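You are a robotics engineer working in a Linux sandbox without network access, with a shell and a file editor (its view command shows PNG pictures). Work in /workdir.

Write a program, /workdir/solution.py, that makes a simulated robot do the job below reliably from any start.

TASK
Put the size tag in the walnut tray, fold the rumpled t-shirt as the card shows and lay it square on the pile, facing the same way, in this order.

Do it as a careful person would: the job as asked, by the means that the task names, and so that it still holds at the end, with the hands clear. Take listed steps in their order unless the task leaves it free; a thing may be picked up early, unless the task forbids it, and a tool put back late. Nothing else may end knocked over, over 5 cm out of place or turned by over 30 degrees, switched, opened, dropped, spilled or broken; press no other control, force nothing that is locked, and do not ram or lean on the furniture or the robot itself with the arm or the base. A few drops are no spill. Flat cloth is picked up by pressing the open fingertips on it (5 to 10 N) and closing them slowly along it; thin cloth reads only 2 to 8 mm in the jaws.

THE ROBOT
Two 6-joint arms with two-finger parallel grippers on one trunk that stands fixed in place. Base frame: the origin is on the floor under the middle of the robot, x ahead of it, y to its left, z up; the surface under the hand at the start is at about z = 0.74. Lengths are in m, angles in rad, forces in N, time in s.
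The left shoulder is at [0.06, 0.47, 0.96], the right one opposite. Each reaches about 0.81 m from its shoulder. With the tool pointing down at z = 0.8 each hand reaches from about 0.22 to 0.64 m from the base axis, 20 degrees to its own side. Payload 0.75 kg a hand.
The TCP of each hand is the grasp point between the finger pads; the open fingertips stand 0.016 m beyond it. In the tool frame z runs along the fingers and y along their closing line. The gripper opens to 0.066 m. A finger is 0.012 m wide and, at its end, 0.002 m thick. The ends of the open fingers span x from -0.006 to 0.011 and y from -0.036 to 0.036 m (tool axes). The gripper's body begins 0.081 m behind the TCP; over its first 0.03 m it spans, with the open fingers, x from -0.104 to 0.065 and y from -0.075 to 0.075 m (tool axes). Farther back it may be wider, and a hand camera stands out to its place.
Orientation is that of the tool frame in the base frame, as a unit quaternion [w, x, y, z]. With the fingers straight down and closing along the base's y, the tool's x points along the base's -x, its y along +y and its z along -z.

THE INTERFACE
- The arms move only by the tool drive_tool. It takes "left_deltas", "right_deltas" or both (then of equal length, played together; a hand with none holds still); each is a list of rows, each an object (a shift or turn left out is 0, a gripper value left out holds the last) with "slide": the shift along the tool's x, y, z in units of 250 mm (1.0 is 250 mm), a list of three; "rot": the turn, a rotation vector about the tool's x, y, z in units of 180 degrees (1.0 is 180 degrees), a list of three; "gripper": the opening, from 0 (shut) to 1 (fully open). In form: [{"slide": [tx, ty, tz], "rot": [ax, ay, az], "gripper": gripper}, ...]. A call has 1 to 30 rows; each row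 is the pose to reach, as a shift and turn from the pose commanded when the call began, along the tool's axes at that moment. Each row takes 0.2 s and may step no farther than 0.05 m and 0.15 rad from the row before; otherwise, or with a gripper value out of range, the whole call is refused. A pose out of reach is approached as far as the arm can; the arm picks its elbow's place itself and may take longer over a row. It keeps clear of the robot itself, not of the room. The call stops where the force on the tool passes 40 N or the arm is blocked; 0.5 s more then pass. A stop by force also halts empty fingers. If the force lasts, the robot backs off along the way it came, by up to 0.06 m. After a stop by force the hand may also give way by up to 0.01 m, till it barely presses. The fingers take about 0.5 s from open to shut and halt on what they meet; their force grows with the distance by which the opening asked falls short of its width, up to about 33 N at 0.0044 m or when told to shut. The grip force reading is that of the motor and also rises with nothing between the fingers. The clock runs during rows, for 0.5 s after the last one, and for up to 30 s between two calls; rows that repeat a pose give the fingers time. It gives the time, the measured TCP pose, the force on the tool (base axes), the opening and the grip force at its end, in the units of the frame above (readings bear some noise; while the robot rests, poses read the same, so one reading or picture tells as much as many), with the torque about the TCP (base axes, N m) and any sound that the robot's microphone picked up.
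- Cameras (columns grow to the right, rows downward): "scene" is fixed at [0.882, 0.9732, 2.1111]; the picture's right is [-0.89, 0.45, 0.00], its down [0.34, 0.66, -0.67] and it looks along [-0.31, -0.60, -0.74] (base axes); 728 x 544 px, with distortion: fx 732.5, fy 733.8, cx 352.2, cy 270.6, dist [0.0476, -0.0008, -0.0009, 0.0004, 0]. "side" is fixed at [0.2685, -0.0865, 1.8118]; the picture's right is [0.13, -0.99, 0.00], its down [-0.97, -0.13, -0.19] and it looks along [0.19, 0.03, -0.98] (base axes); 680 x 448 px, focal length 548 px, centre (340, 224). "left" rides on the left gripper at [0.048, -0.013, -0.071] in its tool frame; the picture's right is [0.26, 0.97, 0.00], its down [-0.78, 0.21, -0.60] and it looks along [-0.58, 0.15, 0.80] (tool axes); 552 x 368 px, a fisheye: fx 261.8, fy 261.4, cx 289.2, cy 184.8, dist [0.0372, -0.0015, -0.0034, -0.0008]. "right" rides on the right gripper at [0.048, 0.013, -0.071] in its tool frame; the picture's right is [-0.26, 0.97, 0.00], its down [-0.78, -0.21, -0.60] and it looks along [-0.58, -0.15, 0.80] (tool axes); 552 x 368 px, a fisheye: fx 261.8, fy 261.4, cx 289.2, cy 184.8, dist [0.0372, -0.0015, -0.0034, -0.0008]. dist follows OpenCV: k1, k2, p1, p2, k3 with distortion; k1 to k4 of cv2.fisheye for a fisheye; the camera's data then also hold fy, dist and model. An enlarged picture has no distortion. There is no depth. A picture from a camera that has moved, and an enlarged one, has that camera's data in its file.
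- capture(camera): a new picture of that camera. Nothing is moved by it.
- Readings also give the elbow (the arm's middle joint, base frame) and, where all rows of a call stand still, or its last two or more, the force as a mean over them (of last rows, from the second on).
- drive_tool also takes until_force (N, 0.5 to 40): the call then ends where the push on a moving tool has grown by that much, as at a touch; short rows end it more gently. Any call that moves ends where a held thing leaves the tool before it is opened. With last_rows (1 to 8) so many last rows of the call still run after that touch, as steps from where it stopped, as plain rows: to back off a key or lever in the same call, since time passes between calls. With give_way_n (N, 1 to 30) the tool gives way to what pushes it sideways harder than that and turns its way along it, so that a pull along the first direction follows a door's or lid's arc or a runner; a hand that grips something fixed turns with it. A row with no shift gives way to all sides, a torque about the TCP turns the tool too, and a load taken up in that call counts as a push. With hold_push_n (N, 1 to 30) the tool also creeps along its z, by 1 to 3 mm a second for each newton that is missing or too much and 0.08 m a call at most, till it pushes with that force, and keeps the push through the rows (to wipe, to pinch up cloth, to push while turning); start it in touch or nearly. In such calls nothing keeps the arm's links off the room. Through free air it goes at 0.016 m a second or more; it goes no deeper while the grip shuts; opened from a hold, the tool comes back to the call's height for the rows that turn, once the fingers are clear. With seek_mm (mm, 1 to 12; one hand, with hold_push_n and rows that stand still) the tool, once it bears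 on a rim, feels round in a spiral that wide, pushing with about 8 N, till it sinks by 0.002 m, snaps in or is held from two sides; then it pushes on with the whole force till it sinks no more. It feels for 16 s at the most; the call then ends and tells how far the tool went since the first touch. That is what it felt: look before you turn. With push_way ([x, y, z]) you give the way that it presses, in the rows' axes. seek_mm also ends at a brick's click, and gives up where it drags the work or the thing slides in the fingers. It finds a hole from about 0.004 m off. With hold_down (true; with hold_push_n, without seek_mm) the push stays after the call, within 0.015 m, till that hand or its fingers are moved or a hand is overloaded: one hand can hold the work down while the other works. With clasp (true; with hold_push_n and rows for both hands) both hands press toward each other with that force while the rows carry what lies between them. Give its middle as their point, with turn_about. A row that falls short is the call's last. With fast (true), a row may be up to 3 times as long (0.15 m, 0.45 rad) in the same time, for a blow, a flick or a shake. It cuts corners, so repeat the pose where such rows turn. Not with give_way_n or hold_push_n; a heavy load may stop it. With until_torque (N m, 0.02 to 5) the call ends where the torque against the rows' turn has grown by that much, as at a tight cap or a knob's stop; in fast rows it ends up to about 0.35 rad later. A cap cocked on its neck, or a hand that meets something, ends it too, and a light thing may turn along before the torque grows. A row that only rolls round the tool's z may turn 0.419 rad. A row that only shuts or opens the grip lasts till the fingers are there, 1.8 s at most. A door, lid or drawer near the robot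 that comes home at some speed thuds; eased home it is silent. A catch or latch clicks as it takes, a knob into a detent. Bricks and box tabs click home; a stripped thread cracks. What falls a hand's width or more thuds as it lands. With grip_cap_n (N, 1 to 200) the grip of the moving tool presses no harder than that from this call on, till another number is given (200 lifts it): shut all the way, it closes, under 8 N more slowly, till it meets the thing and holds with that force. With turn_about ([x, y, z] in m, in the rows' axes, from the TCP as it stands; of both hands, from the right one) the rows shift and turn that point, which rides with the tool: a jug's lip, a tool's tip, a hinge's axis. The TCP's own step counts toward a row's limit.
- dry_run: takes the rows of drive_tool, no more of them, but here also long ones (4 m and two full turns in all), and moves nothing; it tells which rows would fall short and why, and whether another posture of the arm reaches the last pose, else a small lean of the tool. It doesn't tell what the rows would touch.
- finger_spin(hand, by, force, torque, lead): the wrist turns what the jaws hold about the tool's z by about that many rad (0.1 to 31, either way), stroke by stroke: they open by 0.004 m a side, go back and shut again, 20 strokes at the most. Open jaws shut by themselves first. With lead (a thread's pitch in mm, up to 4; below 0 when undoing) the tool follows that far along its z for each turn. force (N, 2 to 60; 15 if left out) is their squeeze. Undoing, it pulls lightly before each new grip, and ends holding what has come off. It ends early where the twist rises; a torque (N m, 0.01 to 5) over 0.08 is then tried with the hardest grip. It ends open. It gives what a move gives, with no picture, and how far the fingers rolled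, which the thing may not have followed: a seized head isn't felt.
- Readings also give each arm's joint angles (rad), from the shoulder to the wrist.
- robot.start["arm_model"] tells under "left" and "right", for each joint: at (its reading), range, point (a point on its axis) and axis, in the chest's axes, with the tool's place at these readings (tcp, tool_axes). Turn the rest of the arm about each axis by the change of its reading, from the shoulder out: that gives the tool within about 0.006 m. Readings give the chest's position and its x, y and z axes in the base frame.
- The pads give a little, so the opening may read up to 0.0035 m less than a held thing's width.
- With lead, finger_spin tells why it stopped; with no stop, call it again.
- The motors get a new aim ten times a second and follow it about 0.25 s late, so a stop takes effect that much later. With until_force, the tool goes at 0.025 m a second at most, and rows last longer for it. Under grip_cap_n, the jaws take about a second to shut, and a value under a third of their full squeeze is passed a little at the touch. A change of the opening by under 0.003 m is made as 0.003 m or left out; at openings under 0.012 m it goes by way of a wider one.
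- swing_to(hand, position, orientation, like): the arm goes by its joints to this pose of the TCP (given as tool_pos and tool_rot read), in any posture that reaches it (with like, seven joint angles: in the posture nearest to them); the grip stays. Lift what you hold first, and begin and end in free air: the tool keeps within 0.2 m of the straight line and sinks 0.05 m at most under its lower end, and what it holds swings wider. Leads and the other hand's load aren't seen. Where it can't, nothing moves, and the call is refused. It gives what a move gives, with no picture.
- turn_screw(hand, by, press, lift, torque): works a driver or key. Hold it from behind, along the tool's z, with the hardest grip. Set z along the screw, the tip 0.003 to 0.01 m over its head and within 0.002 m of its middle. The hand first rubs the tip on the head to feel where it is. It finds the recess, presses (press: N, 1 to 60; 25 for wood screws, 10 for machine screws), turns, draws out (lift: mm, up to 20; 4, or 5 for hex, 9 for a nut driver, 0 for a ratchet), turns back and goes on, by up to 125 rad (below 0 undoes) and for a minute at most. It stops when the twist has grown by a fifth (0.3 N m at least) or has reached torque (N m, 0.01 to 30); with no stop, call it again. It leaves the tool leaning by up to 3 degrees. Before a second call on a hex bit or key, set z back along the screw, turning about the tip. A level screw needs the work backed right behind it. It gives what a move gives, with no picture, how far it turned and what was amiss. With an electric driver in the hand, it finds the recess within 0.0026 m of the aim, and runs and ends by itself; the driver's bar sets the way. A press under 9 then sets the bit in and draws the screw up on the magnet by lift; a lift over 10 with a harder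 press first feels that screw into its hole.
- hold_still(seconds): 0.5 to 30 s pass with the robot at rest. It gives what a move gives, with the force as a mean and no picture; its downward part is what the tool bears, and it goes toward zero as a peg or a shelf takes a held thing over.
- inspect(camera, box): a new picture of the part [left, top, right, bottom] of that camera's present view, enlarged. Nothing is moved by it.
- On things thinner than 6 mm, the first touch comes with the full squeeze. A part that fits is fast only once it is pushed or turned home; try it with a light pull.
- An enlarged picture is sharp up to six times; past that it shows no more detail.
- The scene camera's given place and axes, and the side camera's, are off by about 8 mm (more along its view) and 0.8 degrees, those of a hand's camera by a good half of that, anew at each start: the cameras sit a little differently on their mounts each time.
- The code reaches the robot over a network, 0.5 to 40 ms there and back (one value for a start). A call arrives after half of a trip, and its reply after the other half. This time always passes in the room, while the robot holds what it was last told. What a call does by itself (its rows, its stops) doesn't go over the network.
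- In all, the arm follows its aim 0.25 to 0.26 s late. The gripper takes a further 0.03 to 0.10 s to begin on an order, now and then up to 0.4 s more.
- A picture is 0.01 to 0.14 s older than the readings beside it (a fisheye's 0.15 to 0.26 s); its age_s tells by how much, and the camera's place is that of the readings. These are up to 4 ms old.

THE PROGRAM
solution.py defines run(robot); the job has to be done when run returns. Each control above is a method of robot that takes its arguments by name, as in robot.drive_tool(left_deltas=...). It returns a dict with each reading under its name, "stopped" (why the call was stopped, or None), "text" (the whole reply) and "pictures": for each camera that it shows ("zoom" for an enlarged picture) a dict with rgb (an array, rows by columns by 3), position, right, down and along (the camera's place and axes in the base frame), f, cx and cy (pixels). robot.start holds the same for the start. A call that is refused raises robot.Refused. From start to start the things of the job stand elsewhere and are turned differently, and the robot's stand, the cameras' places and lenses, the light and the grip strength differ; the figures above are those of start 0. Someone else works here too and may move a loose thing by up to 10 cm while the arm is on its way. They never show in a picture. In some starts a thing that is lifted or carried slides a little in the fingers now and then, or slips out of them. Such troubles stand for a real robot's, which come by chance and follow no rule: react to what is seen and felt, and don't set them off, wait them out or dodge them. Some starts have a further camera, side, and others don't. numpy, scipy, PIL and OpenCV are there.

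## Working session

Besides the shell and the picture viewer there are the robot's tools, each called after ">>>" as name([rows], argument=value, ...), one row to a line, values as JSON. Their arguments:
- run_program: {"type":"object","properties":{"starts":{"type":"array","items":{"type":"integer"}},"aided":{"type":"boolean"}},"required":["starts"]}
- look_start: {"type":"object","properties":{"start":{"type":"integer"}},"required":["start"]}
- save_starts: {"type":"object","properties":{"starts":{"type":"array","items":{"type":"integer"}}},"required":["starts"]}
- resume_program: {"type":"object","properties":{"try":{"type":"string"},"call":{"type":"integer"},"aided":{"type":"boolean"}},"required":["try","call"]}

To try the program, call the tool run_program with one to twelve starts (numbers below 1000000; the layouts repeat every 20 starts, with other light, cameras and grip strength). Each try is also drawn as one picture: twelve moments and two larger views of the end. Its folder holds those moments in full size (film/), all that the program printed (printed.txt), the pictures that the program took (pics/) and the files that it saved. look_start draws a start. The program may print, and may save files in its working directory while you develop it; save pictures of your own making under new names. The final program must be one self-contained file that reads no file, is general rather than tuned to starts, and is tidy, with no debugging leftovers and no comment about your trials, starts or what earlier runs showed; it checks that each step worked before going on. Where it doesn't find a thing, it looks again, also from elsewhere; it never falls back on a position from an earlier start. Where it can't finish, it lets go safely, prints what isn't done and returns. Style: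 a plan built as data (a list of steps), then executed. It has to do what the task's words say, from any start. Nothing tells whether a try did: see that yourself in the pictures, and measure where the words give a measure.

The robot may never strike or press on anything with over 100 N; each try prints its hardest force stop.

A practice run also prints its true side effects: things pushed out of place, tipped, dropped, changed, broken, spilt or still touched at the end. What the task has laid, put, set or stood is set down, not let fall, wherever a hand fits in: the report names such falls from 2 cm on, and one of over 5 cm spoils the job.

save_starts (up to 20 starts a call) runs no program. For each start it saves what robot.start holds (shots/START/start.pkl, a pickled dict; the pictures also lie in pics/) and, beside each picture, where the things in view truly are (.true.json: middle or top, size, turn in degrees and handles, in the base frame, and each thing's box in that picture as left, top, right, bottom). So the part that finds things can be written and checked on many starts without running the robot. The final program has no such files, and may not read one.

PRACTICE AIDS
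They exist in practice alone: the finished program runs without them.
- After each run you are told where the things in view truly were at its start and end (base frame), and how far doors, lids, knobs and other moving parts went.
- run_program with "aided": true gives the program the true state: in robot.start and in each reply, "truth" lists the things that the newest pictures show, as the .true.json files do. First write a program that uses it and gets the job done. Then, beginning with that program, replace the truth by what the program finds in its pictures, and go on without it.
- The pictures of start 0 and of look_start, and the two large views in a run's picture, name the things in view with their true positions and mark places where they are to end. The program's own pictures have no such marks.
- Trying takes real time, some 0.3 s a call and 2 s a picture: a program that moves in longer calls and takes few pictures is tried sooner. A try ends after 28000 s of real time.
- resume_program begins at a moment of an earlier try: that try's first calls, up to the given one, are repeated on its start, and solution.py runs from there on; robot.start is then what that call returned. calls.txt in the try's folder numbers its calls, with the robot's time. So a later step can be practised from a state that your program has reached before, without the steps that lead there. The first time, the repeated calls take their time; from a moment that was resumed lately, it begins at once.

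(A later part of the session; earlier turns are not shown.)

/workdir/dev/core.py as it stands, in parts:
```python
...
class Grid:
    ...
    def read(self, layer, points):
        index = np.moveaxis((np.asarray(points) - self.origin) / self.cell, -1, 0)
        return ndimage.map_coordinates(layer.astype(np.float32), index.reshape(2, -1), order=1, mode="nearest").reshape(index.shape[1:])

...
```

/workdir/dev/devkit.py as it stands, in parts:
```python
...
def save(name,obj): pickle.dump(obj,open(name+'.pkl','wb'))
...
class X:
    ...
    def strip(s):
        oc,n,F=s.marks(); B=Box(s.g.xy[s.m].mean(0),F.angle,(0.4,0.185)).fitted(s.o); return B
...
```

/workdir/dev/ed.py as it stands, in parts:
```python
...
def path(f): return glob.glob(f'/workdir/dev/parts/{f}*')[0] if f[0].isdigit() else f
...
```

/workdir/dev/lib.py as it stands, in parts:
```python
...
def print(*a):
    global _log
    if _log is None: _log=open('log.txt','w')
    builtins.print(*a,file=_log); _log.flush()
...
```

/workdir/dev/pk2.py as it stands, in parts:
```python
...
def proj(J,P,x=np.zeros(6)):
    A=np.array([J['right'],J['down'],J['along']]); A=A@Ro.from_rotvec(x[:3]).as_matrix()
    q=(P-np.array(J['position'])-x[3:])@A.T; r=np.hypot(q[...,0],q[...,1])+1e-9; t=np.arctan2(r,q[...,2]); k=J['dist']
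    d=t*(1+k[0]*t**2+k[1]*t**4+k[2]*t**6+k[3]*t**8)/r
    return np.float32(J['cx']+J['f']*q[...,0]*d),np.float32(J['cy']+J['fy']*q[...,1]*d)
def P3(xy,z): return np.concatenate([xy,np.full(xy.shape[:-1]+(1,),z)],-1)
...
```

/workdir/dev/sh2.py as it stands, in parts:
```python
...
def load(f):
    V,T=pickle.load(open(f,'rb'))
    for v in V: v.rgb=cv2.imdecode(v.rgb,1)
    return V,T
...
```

View /workdir/v/b.png

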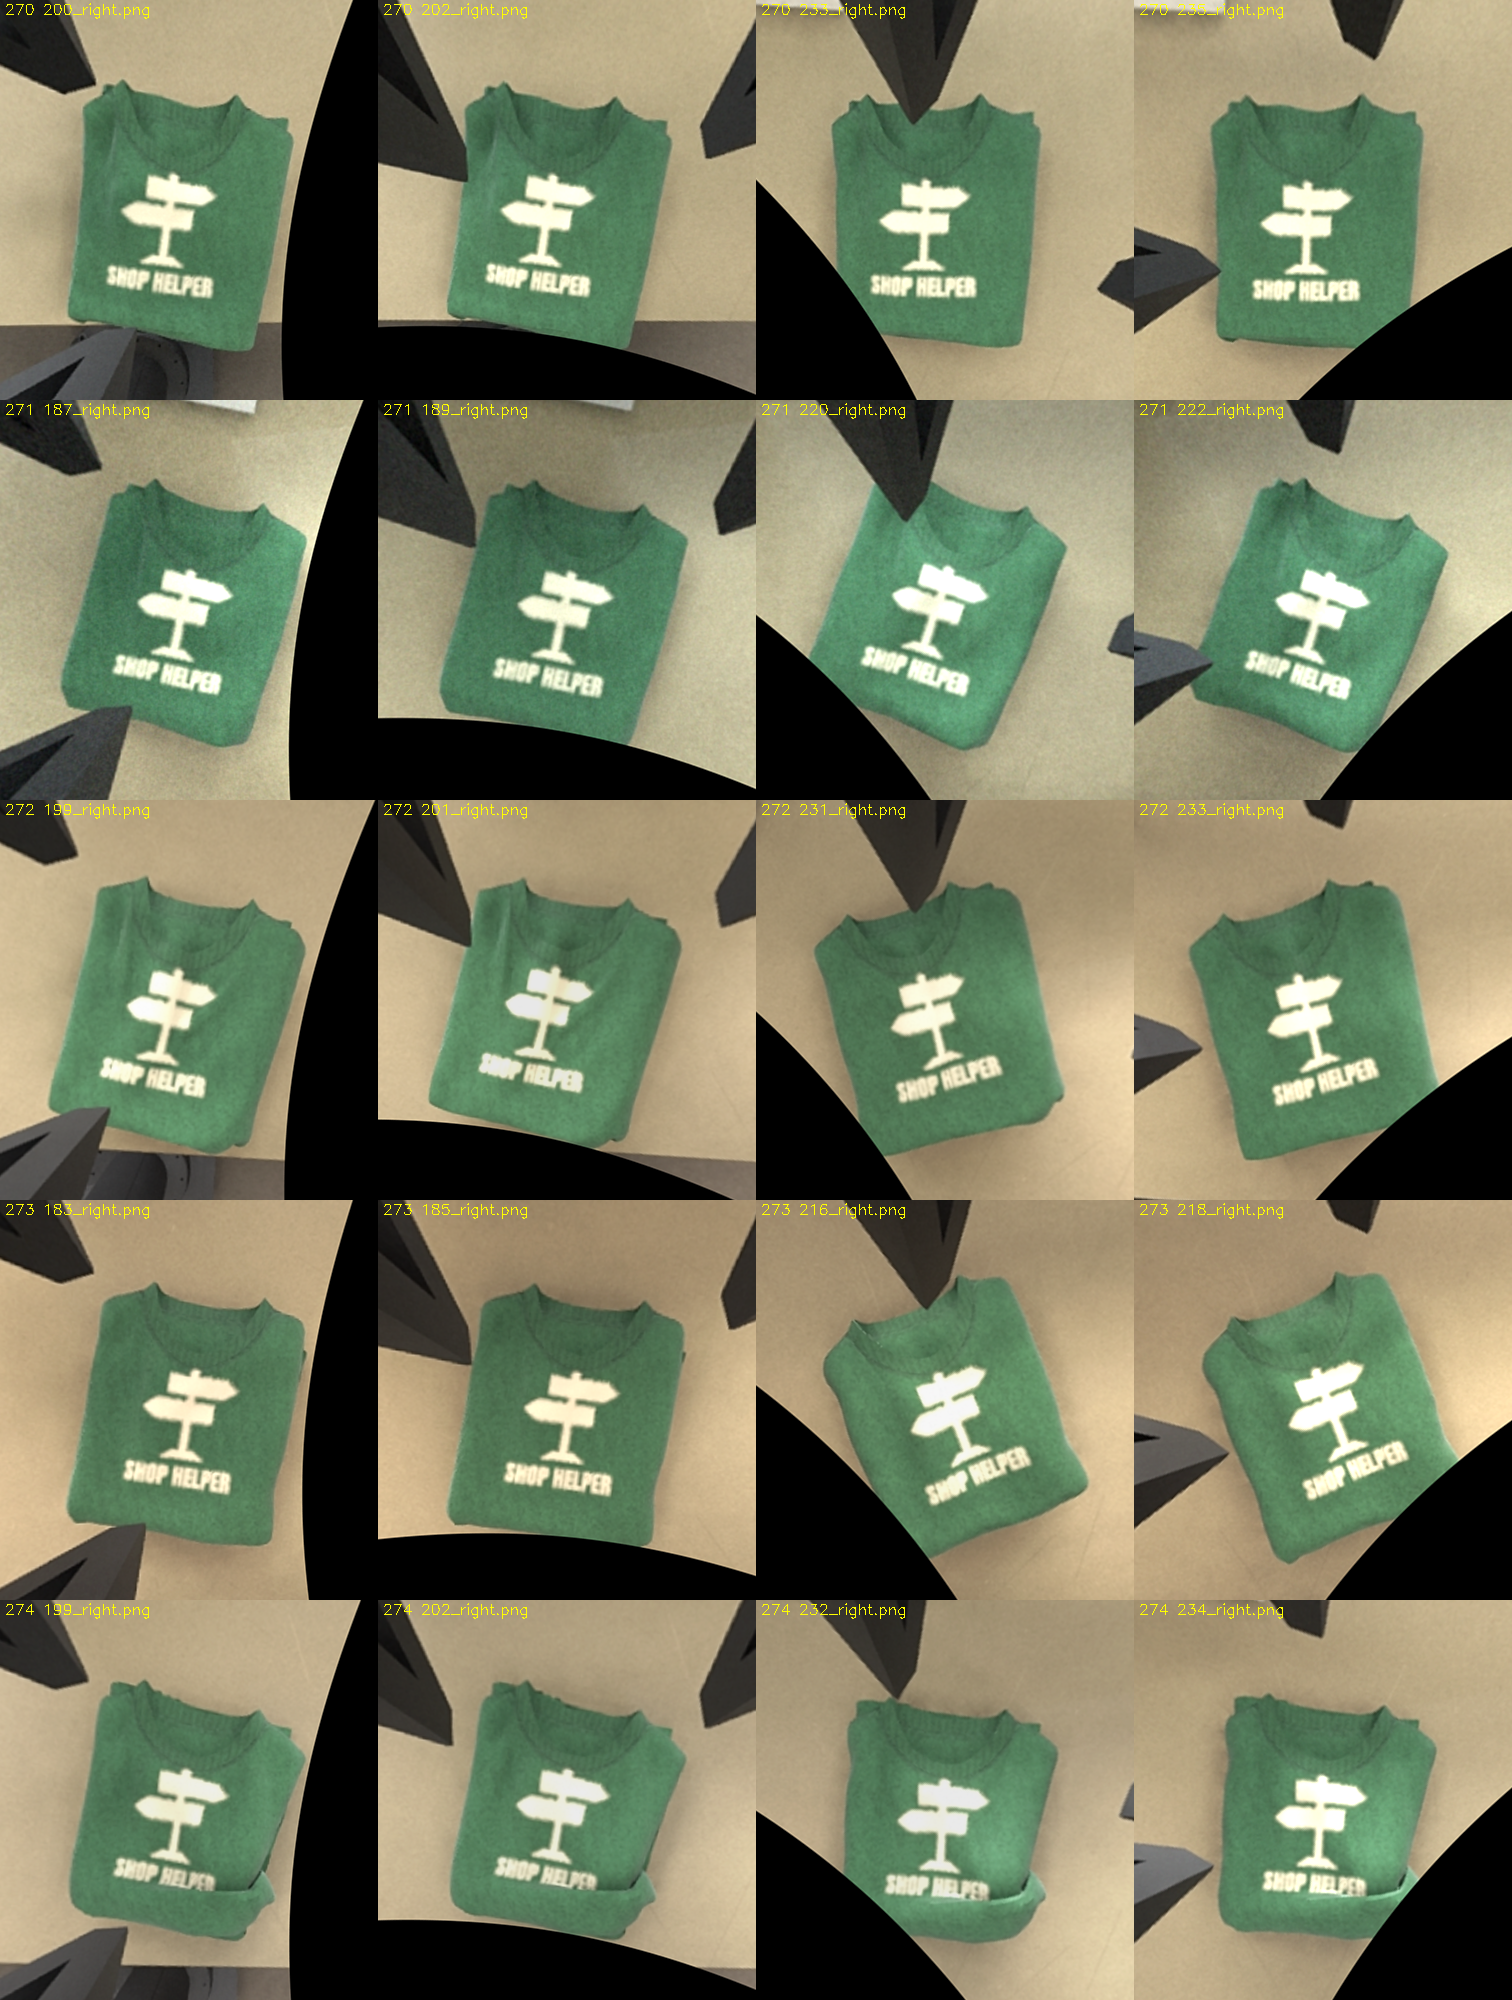

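View /workdir/v/a.png

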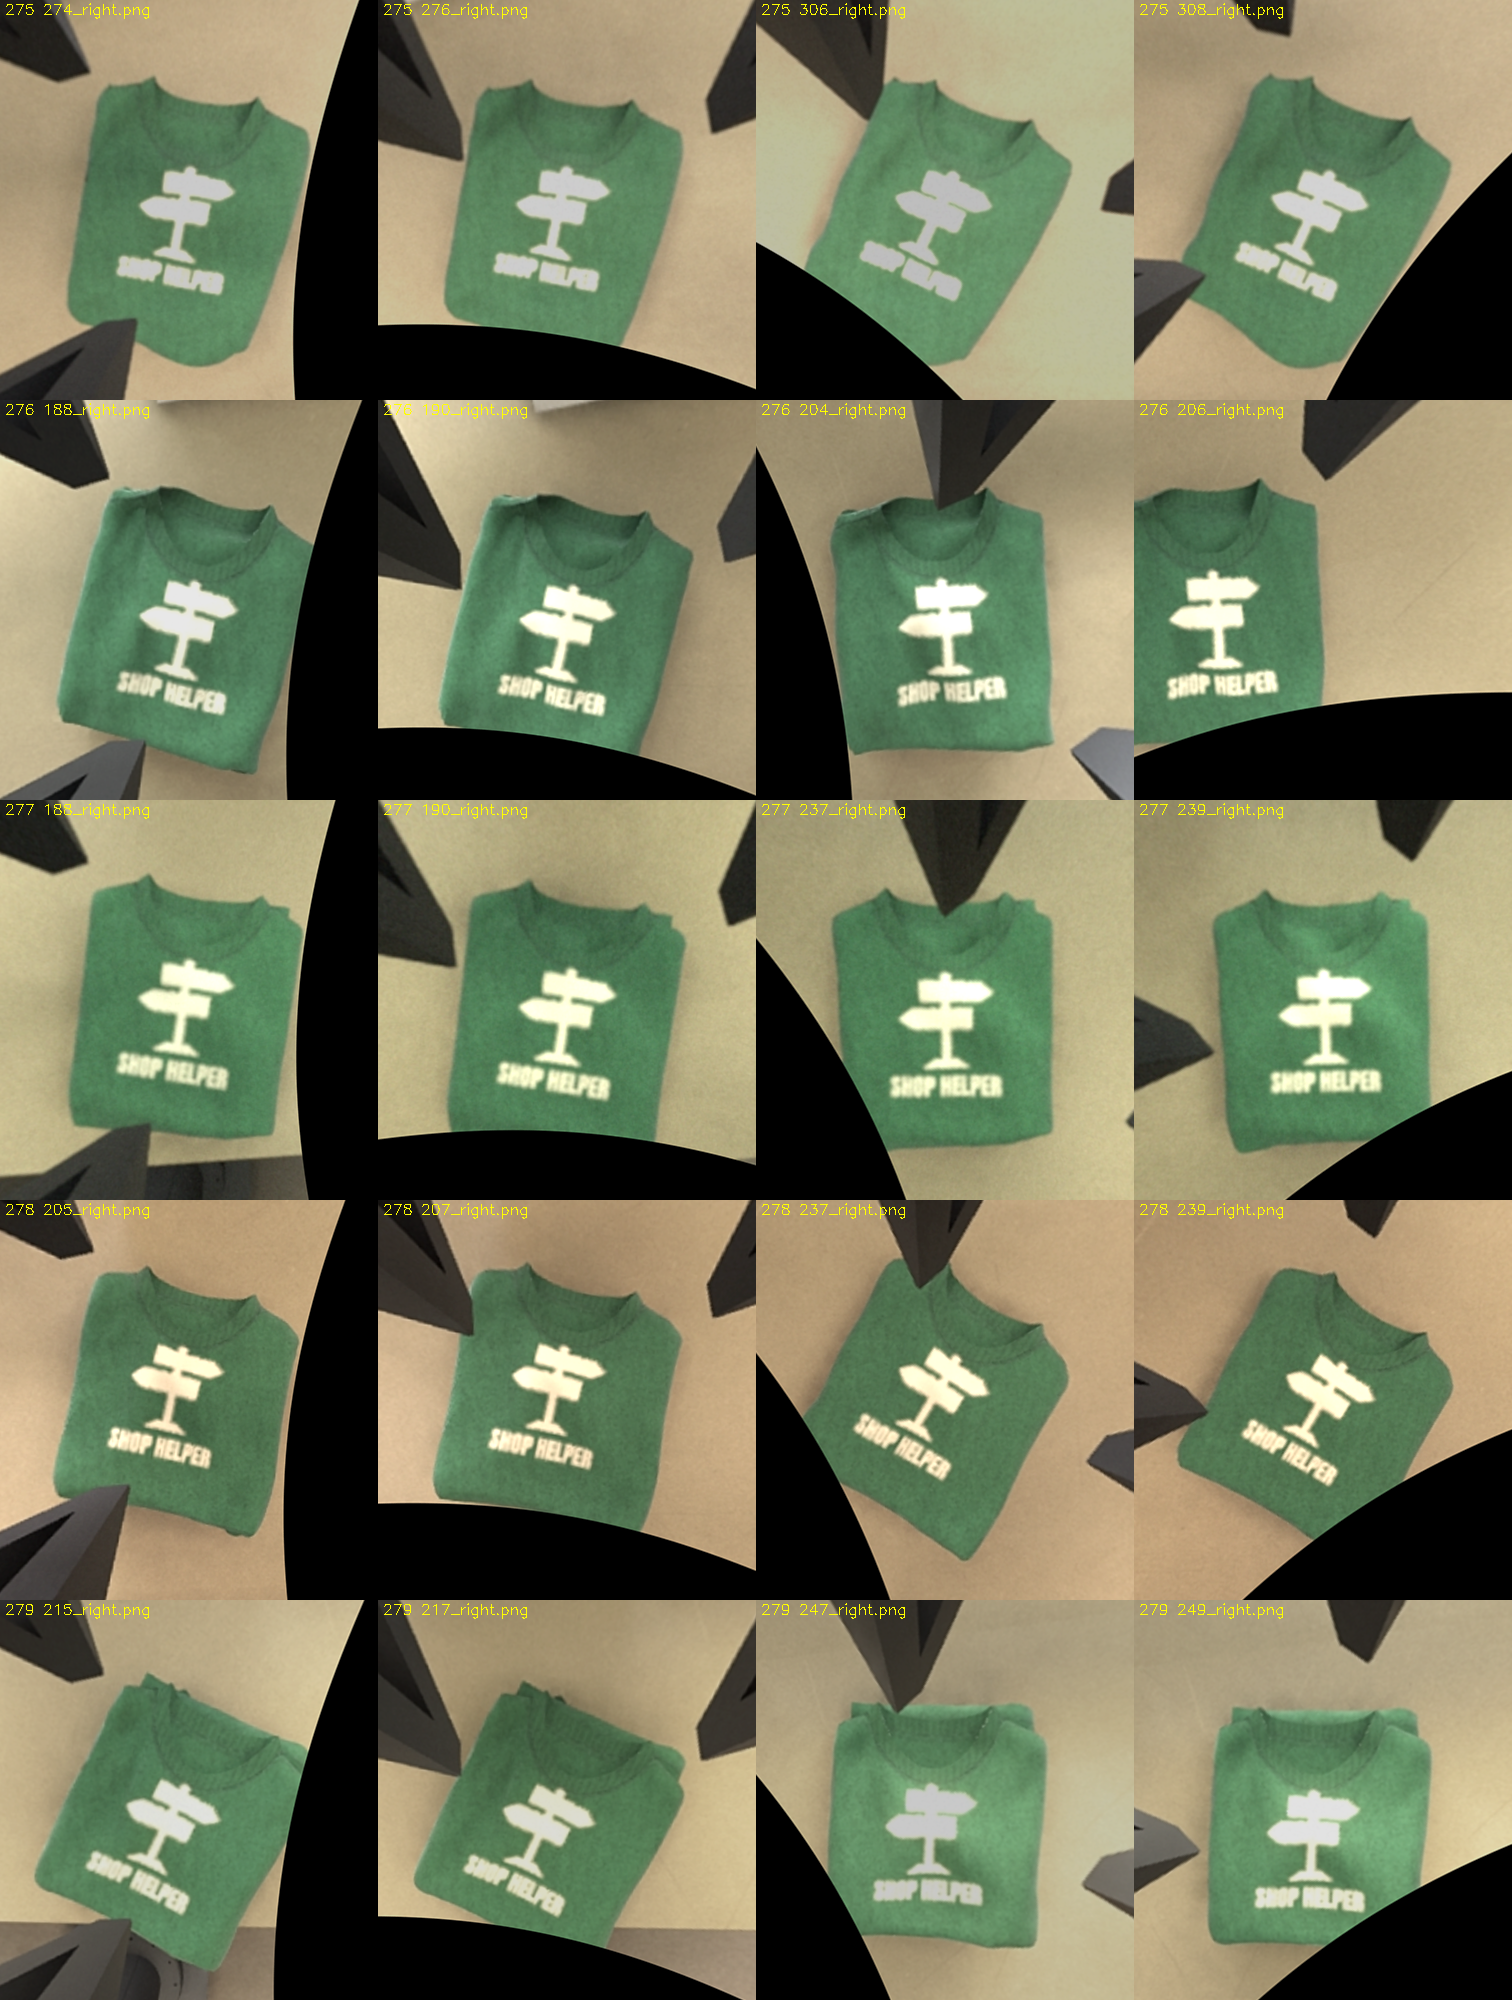

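```bash
cd /workdir/runs; python3 - <<'E'
import glob,os,re,collections
R=collections.defaultdict(list)
for r in sorted(glob.glob('0*_start*')):
    try:
        t=float(open(r+'/calls.txt').read().strip().split('\n')[-1].split()[1])
        m=re.findall(r'real (\d+)',open(r+'/log.txt',errors='ignore').read()) if os.path.exists(r+'/log.txt') else []
        P=sorted(glob.glob(r+'/pics/*.png'),key=os.path.getmtime); real=int(m[-1]) if m else os.path.getmtime(P[-1])-os.path.getmtime(P[0])
        R[r[:3]].append((round(t),round(real)))
    except Exception as e: pass
for k,v in R.items(): print(k,len(v),'rate',[round(b/max(a,1),1) for a,b in v][:12],'sim max',max(a for a,b in v))
E
cd ../dev; cat > hh3.py <<'E'
import glob,json,numpy as np,cv2
from PIL import Image
from pk2 import proj,P3
def top(k,f,z=0.75):
    J=json.load(open(f[:-3]+'json')); im=np.array(Image.open(f).convert('RGB')); c=0.0016
    xy=np.dstack(np.mgrid[0.76:0.16:-c,0.36:-0.3:-c]); o=cv2.remap(im,*proj(J,P3(xy,z)),1); o=np.ascontiguousarray(np.uint8(np.clip(o*1.25,0,255))); cv2.putText(o,f'{k} {f.split("/")[-1]}',(4,14),0,0.5,(255,255,0),1); return o
T=[]
for k,n in ((274,4),(275,8)):
    F=[f for f in sorted(glob.glob(f'/workdir/runs/033_start{k}/pics/*.png'))]; N=lambda f:int(f.split('/')[-1][:3])
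    P=[F[i] for i in range(len(F)-1) if 'left' in F[i] and 'right' in F[i+1] and N(F[i+1])-N(F[i])==1]
    P=[p for i,p in enumerate(P) if i==0 or N(p)-N(P[i-1])>5]; T+=[top(k,f) for f in P[-n:]]
while len(T)%4: T.append(T[0]*0)
Image.fromarray(np.vstack([np.hstack(T[i:i+4]) for i in range(0,len(T),4)])).save('/workdir/v/a.png')
E
python3 hh3.py
```

```text
002 1 rate [0.0] sim max 9
003 1 rate [0.0] sim max 18
004 4 rate [0.0, 0.0, 0.0, 0.0] sim max 22
005 6 rate [0.0, 0.0, 0.0, 0.0, 0.0, 0.0] sim max 27
006 4 rate [0.0, 0.0, 0.0, 0.0] sim max 45
007 6 rate [0.0, 0.0, 0.0, 0.0, 0.0, 0.0] sim max 31
008 6 rate [0.0, 0.0, 0.0, 0.0, 0.0, 0.0] sim max 49
009 1 rate [0.0] sim max 46
010 1 rate [0.0] sim max 50
011 6 rate [0.0, 0.0, 0.0, 0.0, 0.0, 0.0] sim max 31
014 1 rate [1.6] sim max 19
015 12 rate [13.5, 12.2, 12.2, 14.3, 8.1, 11.7, 14.1, 8.6, 14.0, 12.8, 10.8, 4.9] sim max 140
016 2 rate [18.2, 5.7] sim max 14
017 12 rate [5.0, 5.5, 1.9, 1.9, 5.1, 5.4, 5.0, 4.7, 4.8, 5.3, 5.4, 4.1] sim max 206
018 12 rate [8.2, 9.0, 7.8, 7.4, 8.6, 8.0, 6.3, 8.6, 8.7, 7.1, 8.4, 9.1] sim max 204
019 12 rate [9.1, 8.7, 9.1, 8.7, 9.4, 8.7, 8.7, 9.1, 8.3, 8.5, 8.1, 8.9] sim max 212
020 12 rate [6.3, 6.3, 5.9, 6.4, 4.7, 6.1, 6.1, 6.4, 4.3, 5.2, 6.2, 5.1] sim max 249
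021 12 rate [8.2, 7.4, 7.2, 8.9, 8.2, 8.6, 8.9, 7.8, 8.2, 8.2, 8.4, 8.5] sim max 215
022 12 rate [10.0, 9.3, 9.5, 9.8, 10.4, 7.5, 10.4, 11.0, 9.7, 10.6, 9.0, 7.0] sim max 253
023 12 rate [5.8, 5.5, 5.2, 5.3, 5.0, 6.2, 5.3, 5.1, 5.3, 5.4, 5.4, 5.5] sim max 650
024 12 rate [2.8, 3.0, 3.6, 2.7, 4.2, 2.6, 3.2, 2.9, 3.2, 2.6, 2.5, 2.6] sim max 105
025 12 rate [7.3, 7.0, 7.0, 6.5, 3.4, 6.2, 3.9, 5.8, 6.3, 3.8, 4.3, 6.5] sim max 485
026 12 rate [7.3, 6.4, 8.0, 4.1, 5.6, 8.3, 7.3, 8.3, 7.1, 7.6, 7.2, 7.2] sim max 778
027 12 rate [7.6, 8.2, 6.4, 7.1, 7.6, 7.0, 7.9, 7.4, 7.5, 8.3, 6.8, 6.6] sim max 504
028 12 rate [6.0, 5.7, 7.3, 5.5, 6.3, 7.0, 5.4, 6.2, 7.9, 5.1, 5.8, 5.8] sim max 643
029 12 rate [6.6, 6.0, 6.5, 6.0, 5.8, 6.7, 5.8, 5.5, 5.6, 7.3, 6.0, 6.0] sim max 592
030 12 rate [5.5, 5.5, 5.4, 4.9, 4.7, 6.3, 5.4, 4.7, 4.6, 5.7, 5.8, 4.9] sim max 1170
031 12 rate [6.9, 7.5, 9.2, 9.3, 8.9, 8.2, 7.5, 8.7, 7.6, 8.6, 8.1, 8.0] sim max 654
032 10 rate [0.0, 0.0, 0.0, 0.0, 0.0, 0.0, 0.0, 0.0, 0.0, 0.0] sim max 404
033 10 rate [0.0, 0.0, 0.0, 0.0, 0.0, 0.0, 0.0, 0.0, 0.0, 0.0] sim max 512
```

View /workdir/v/a.png

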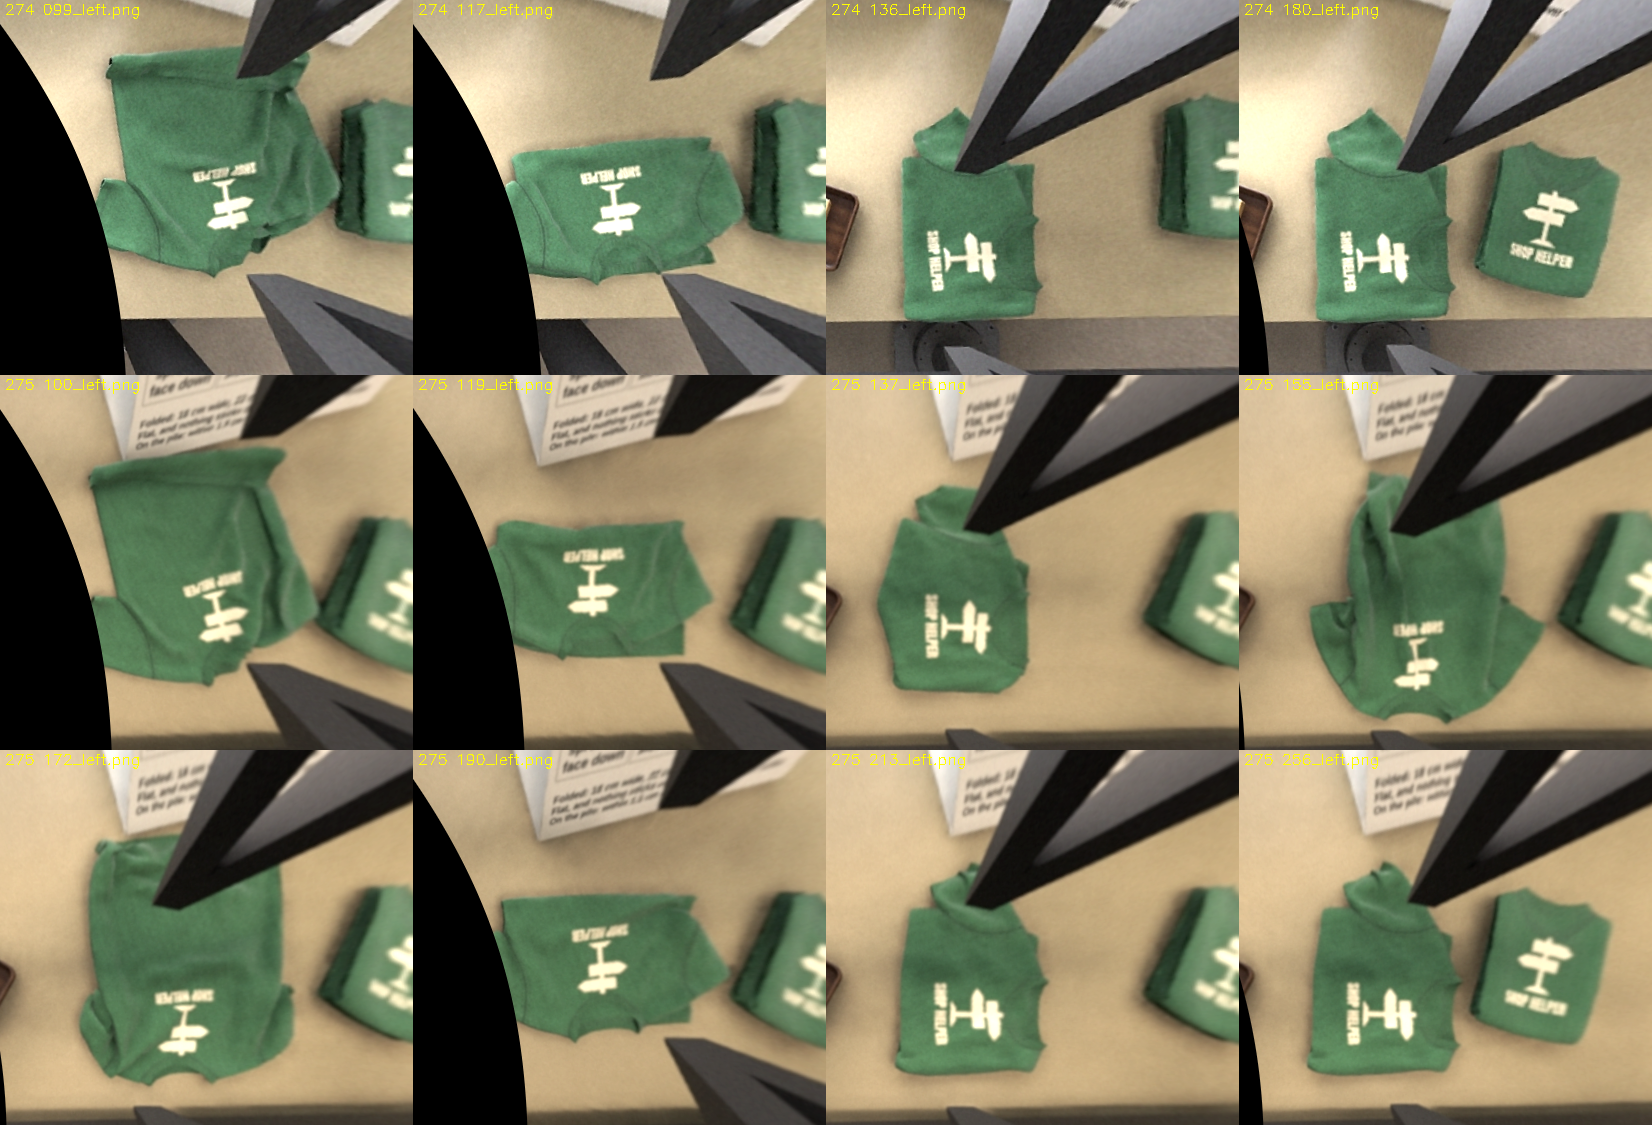

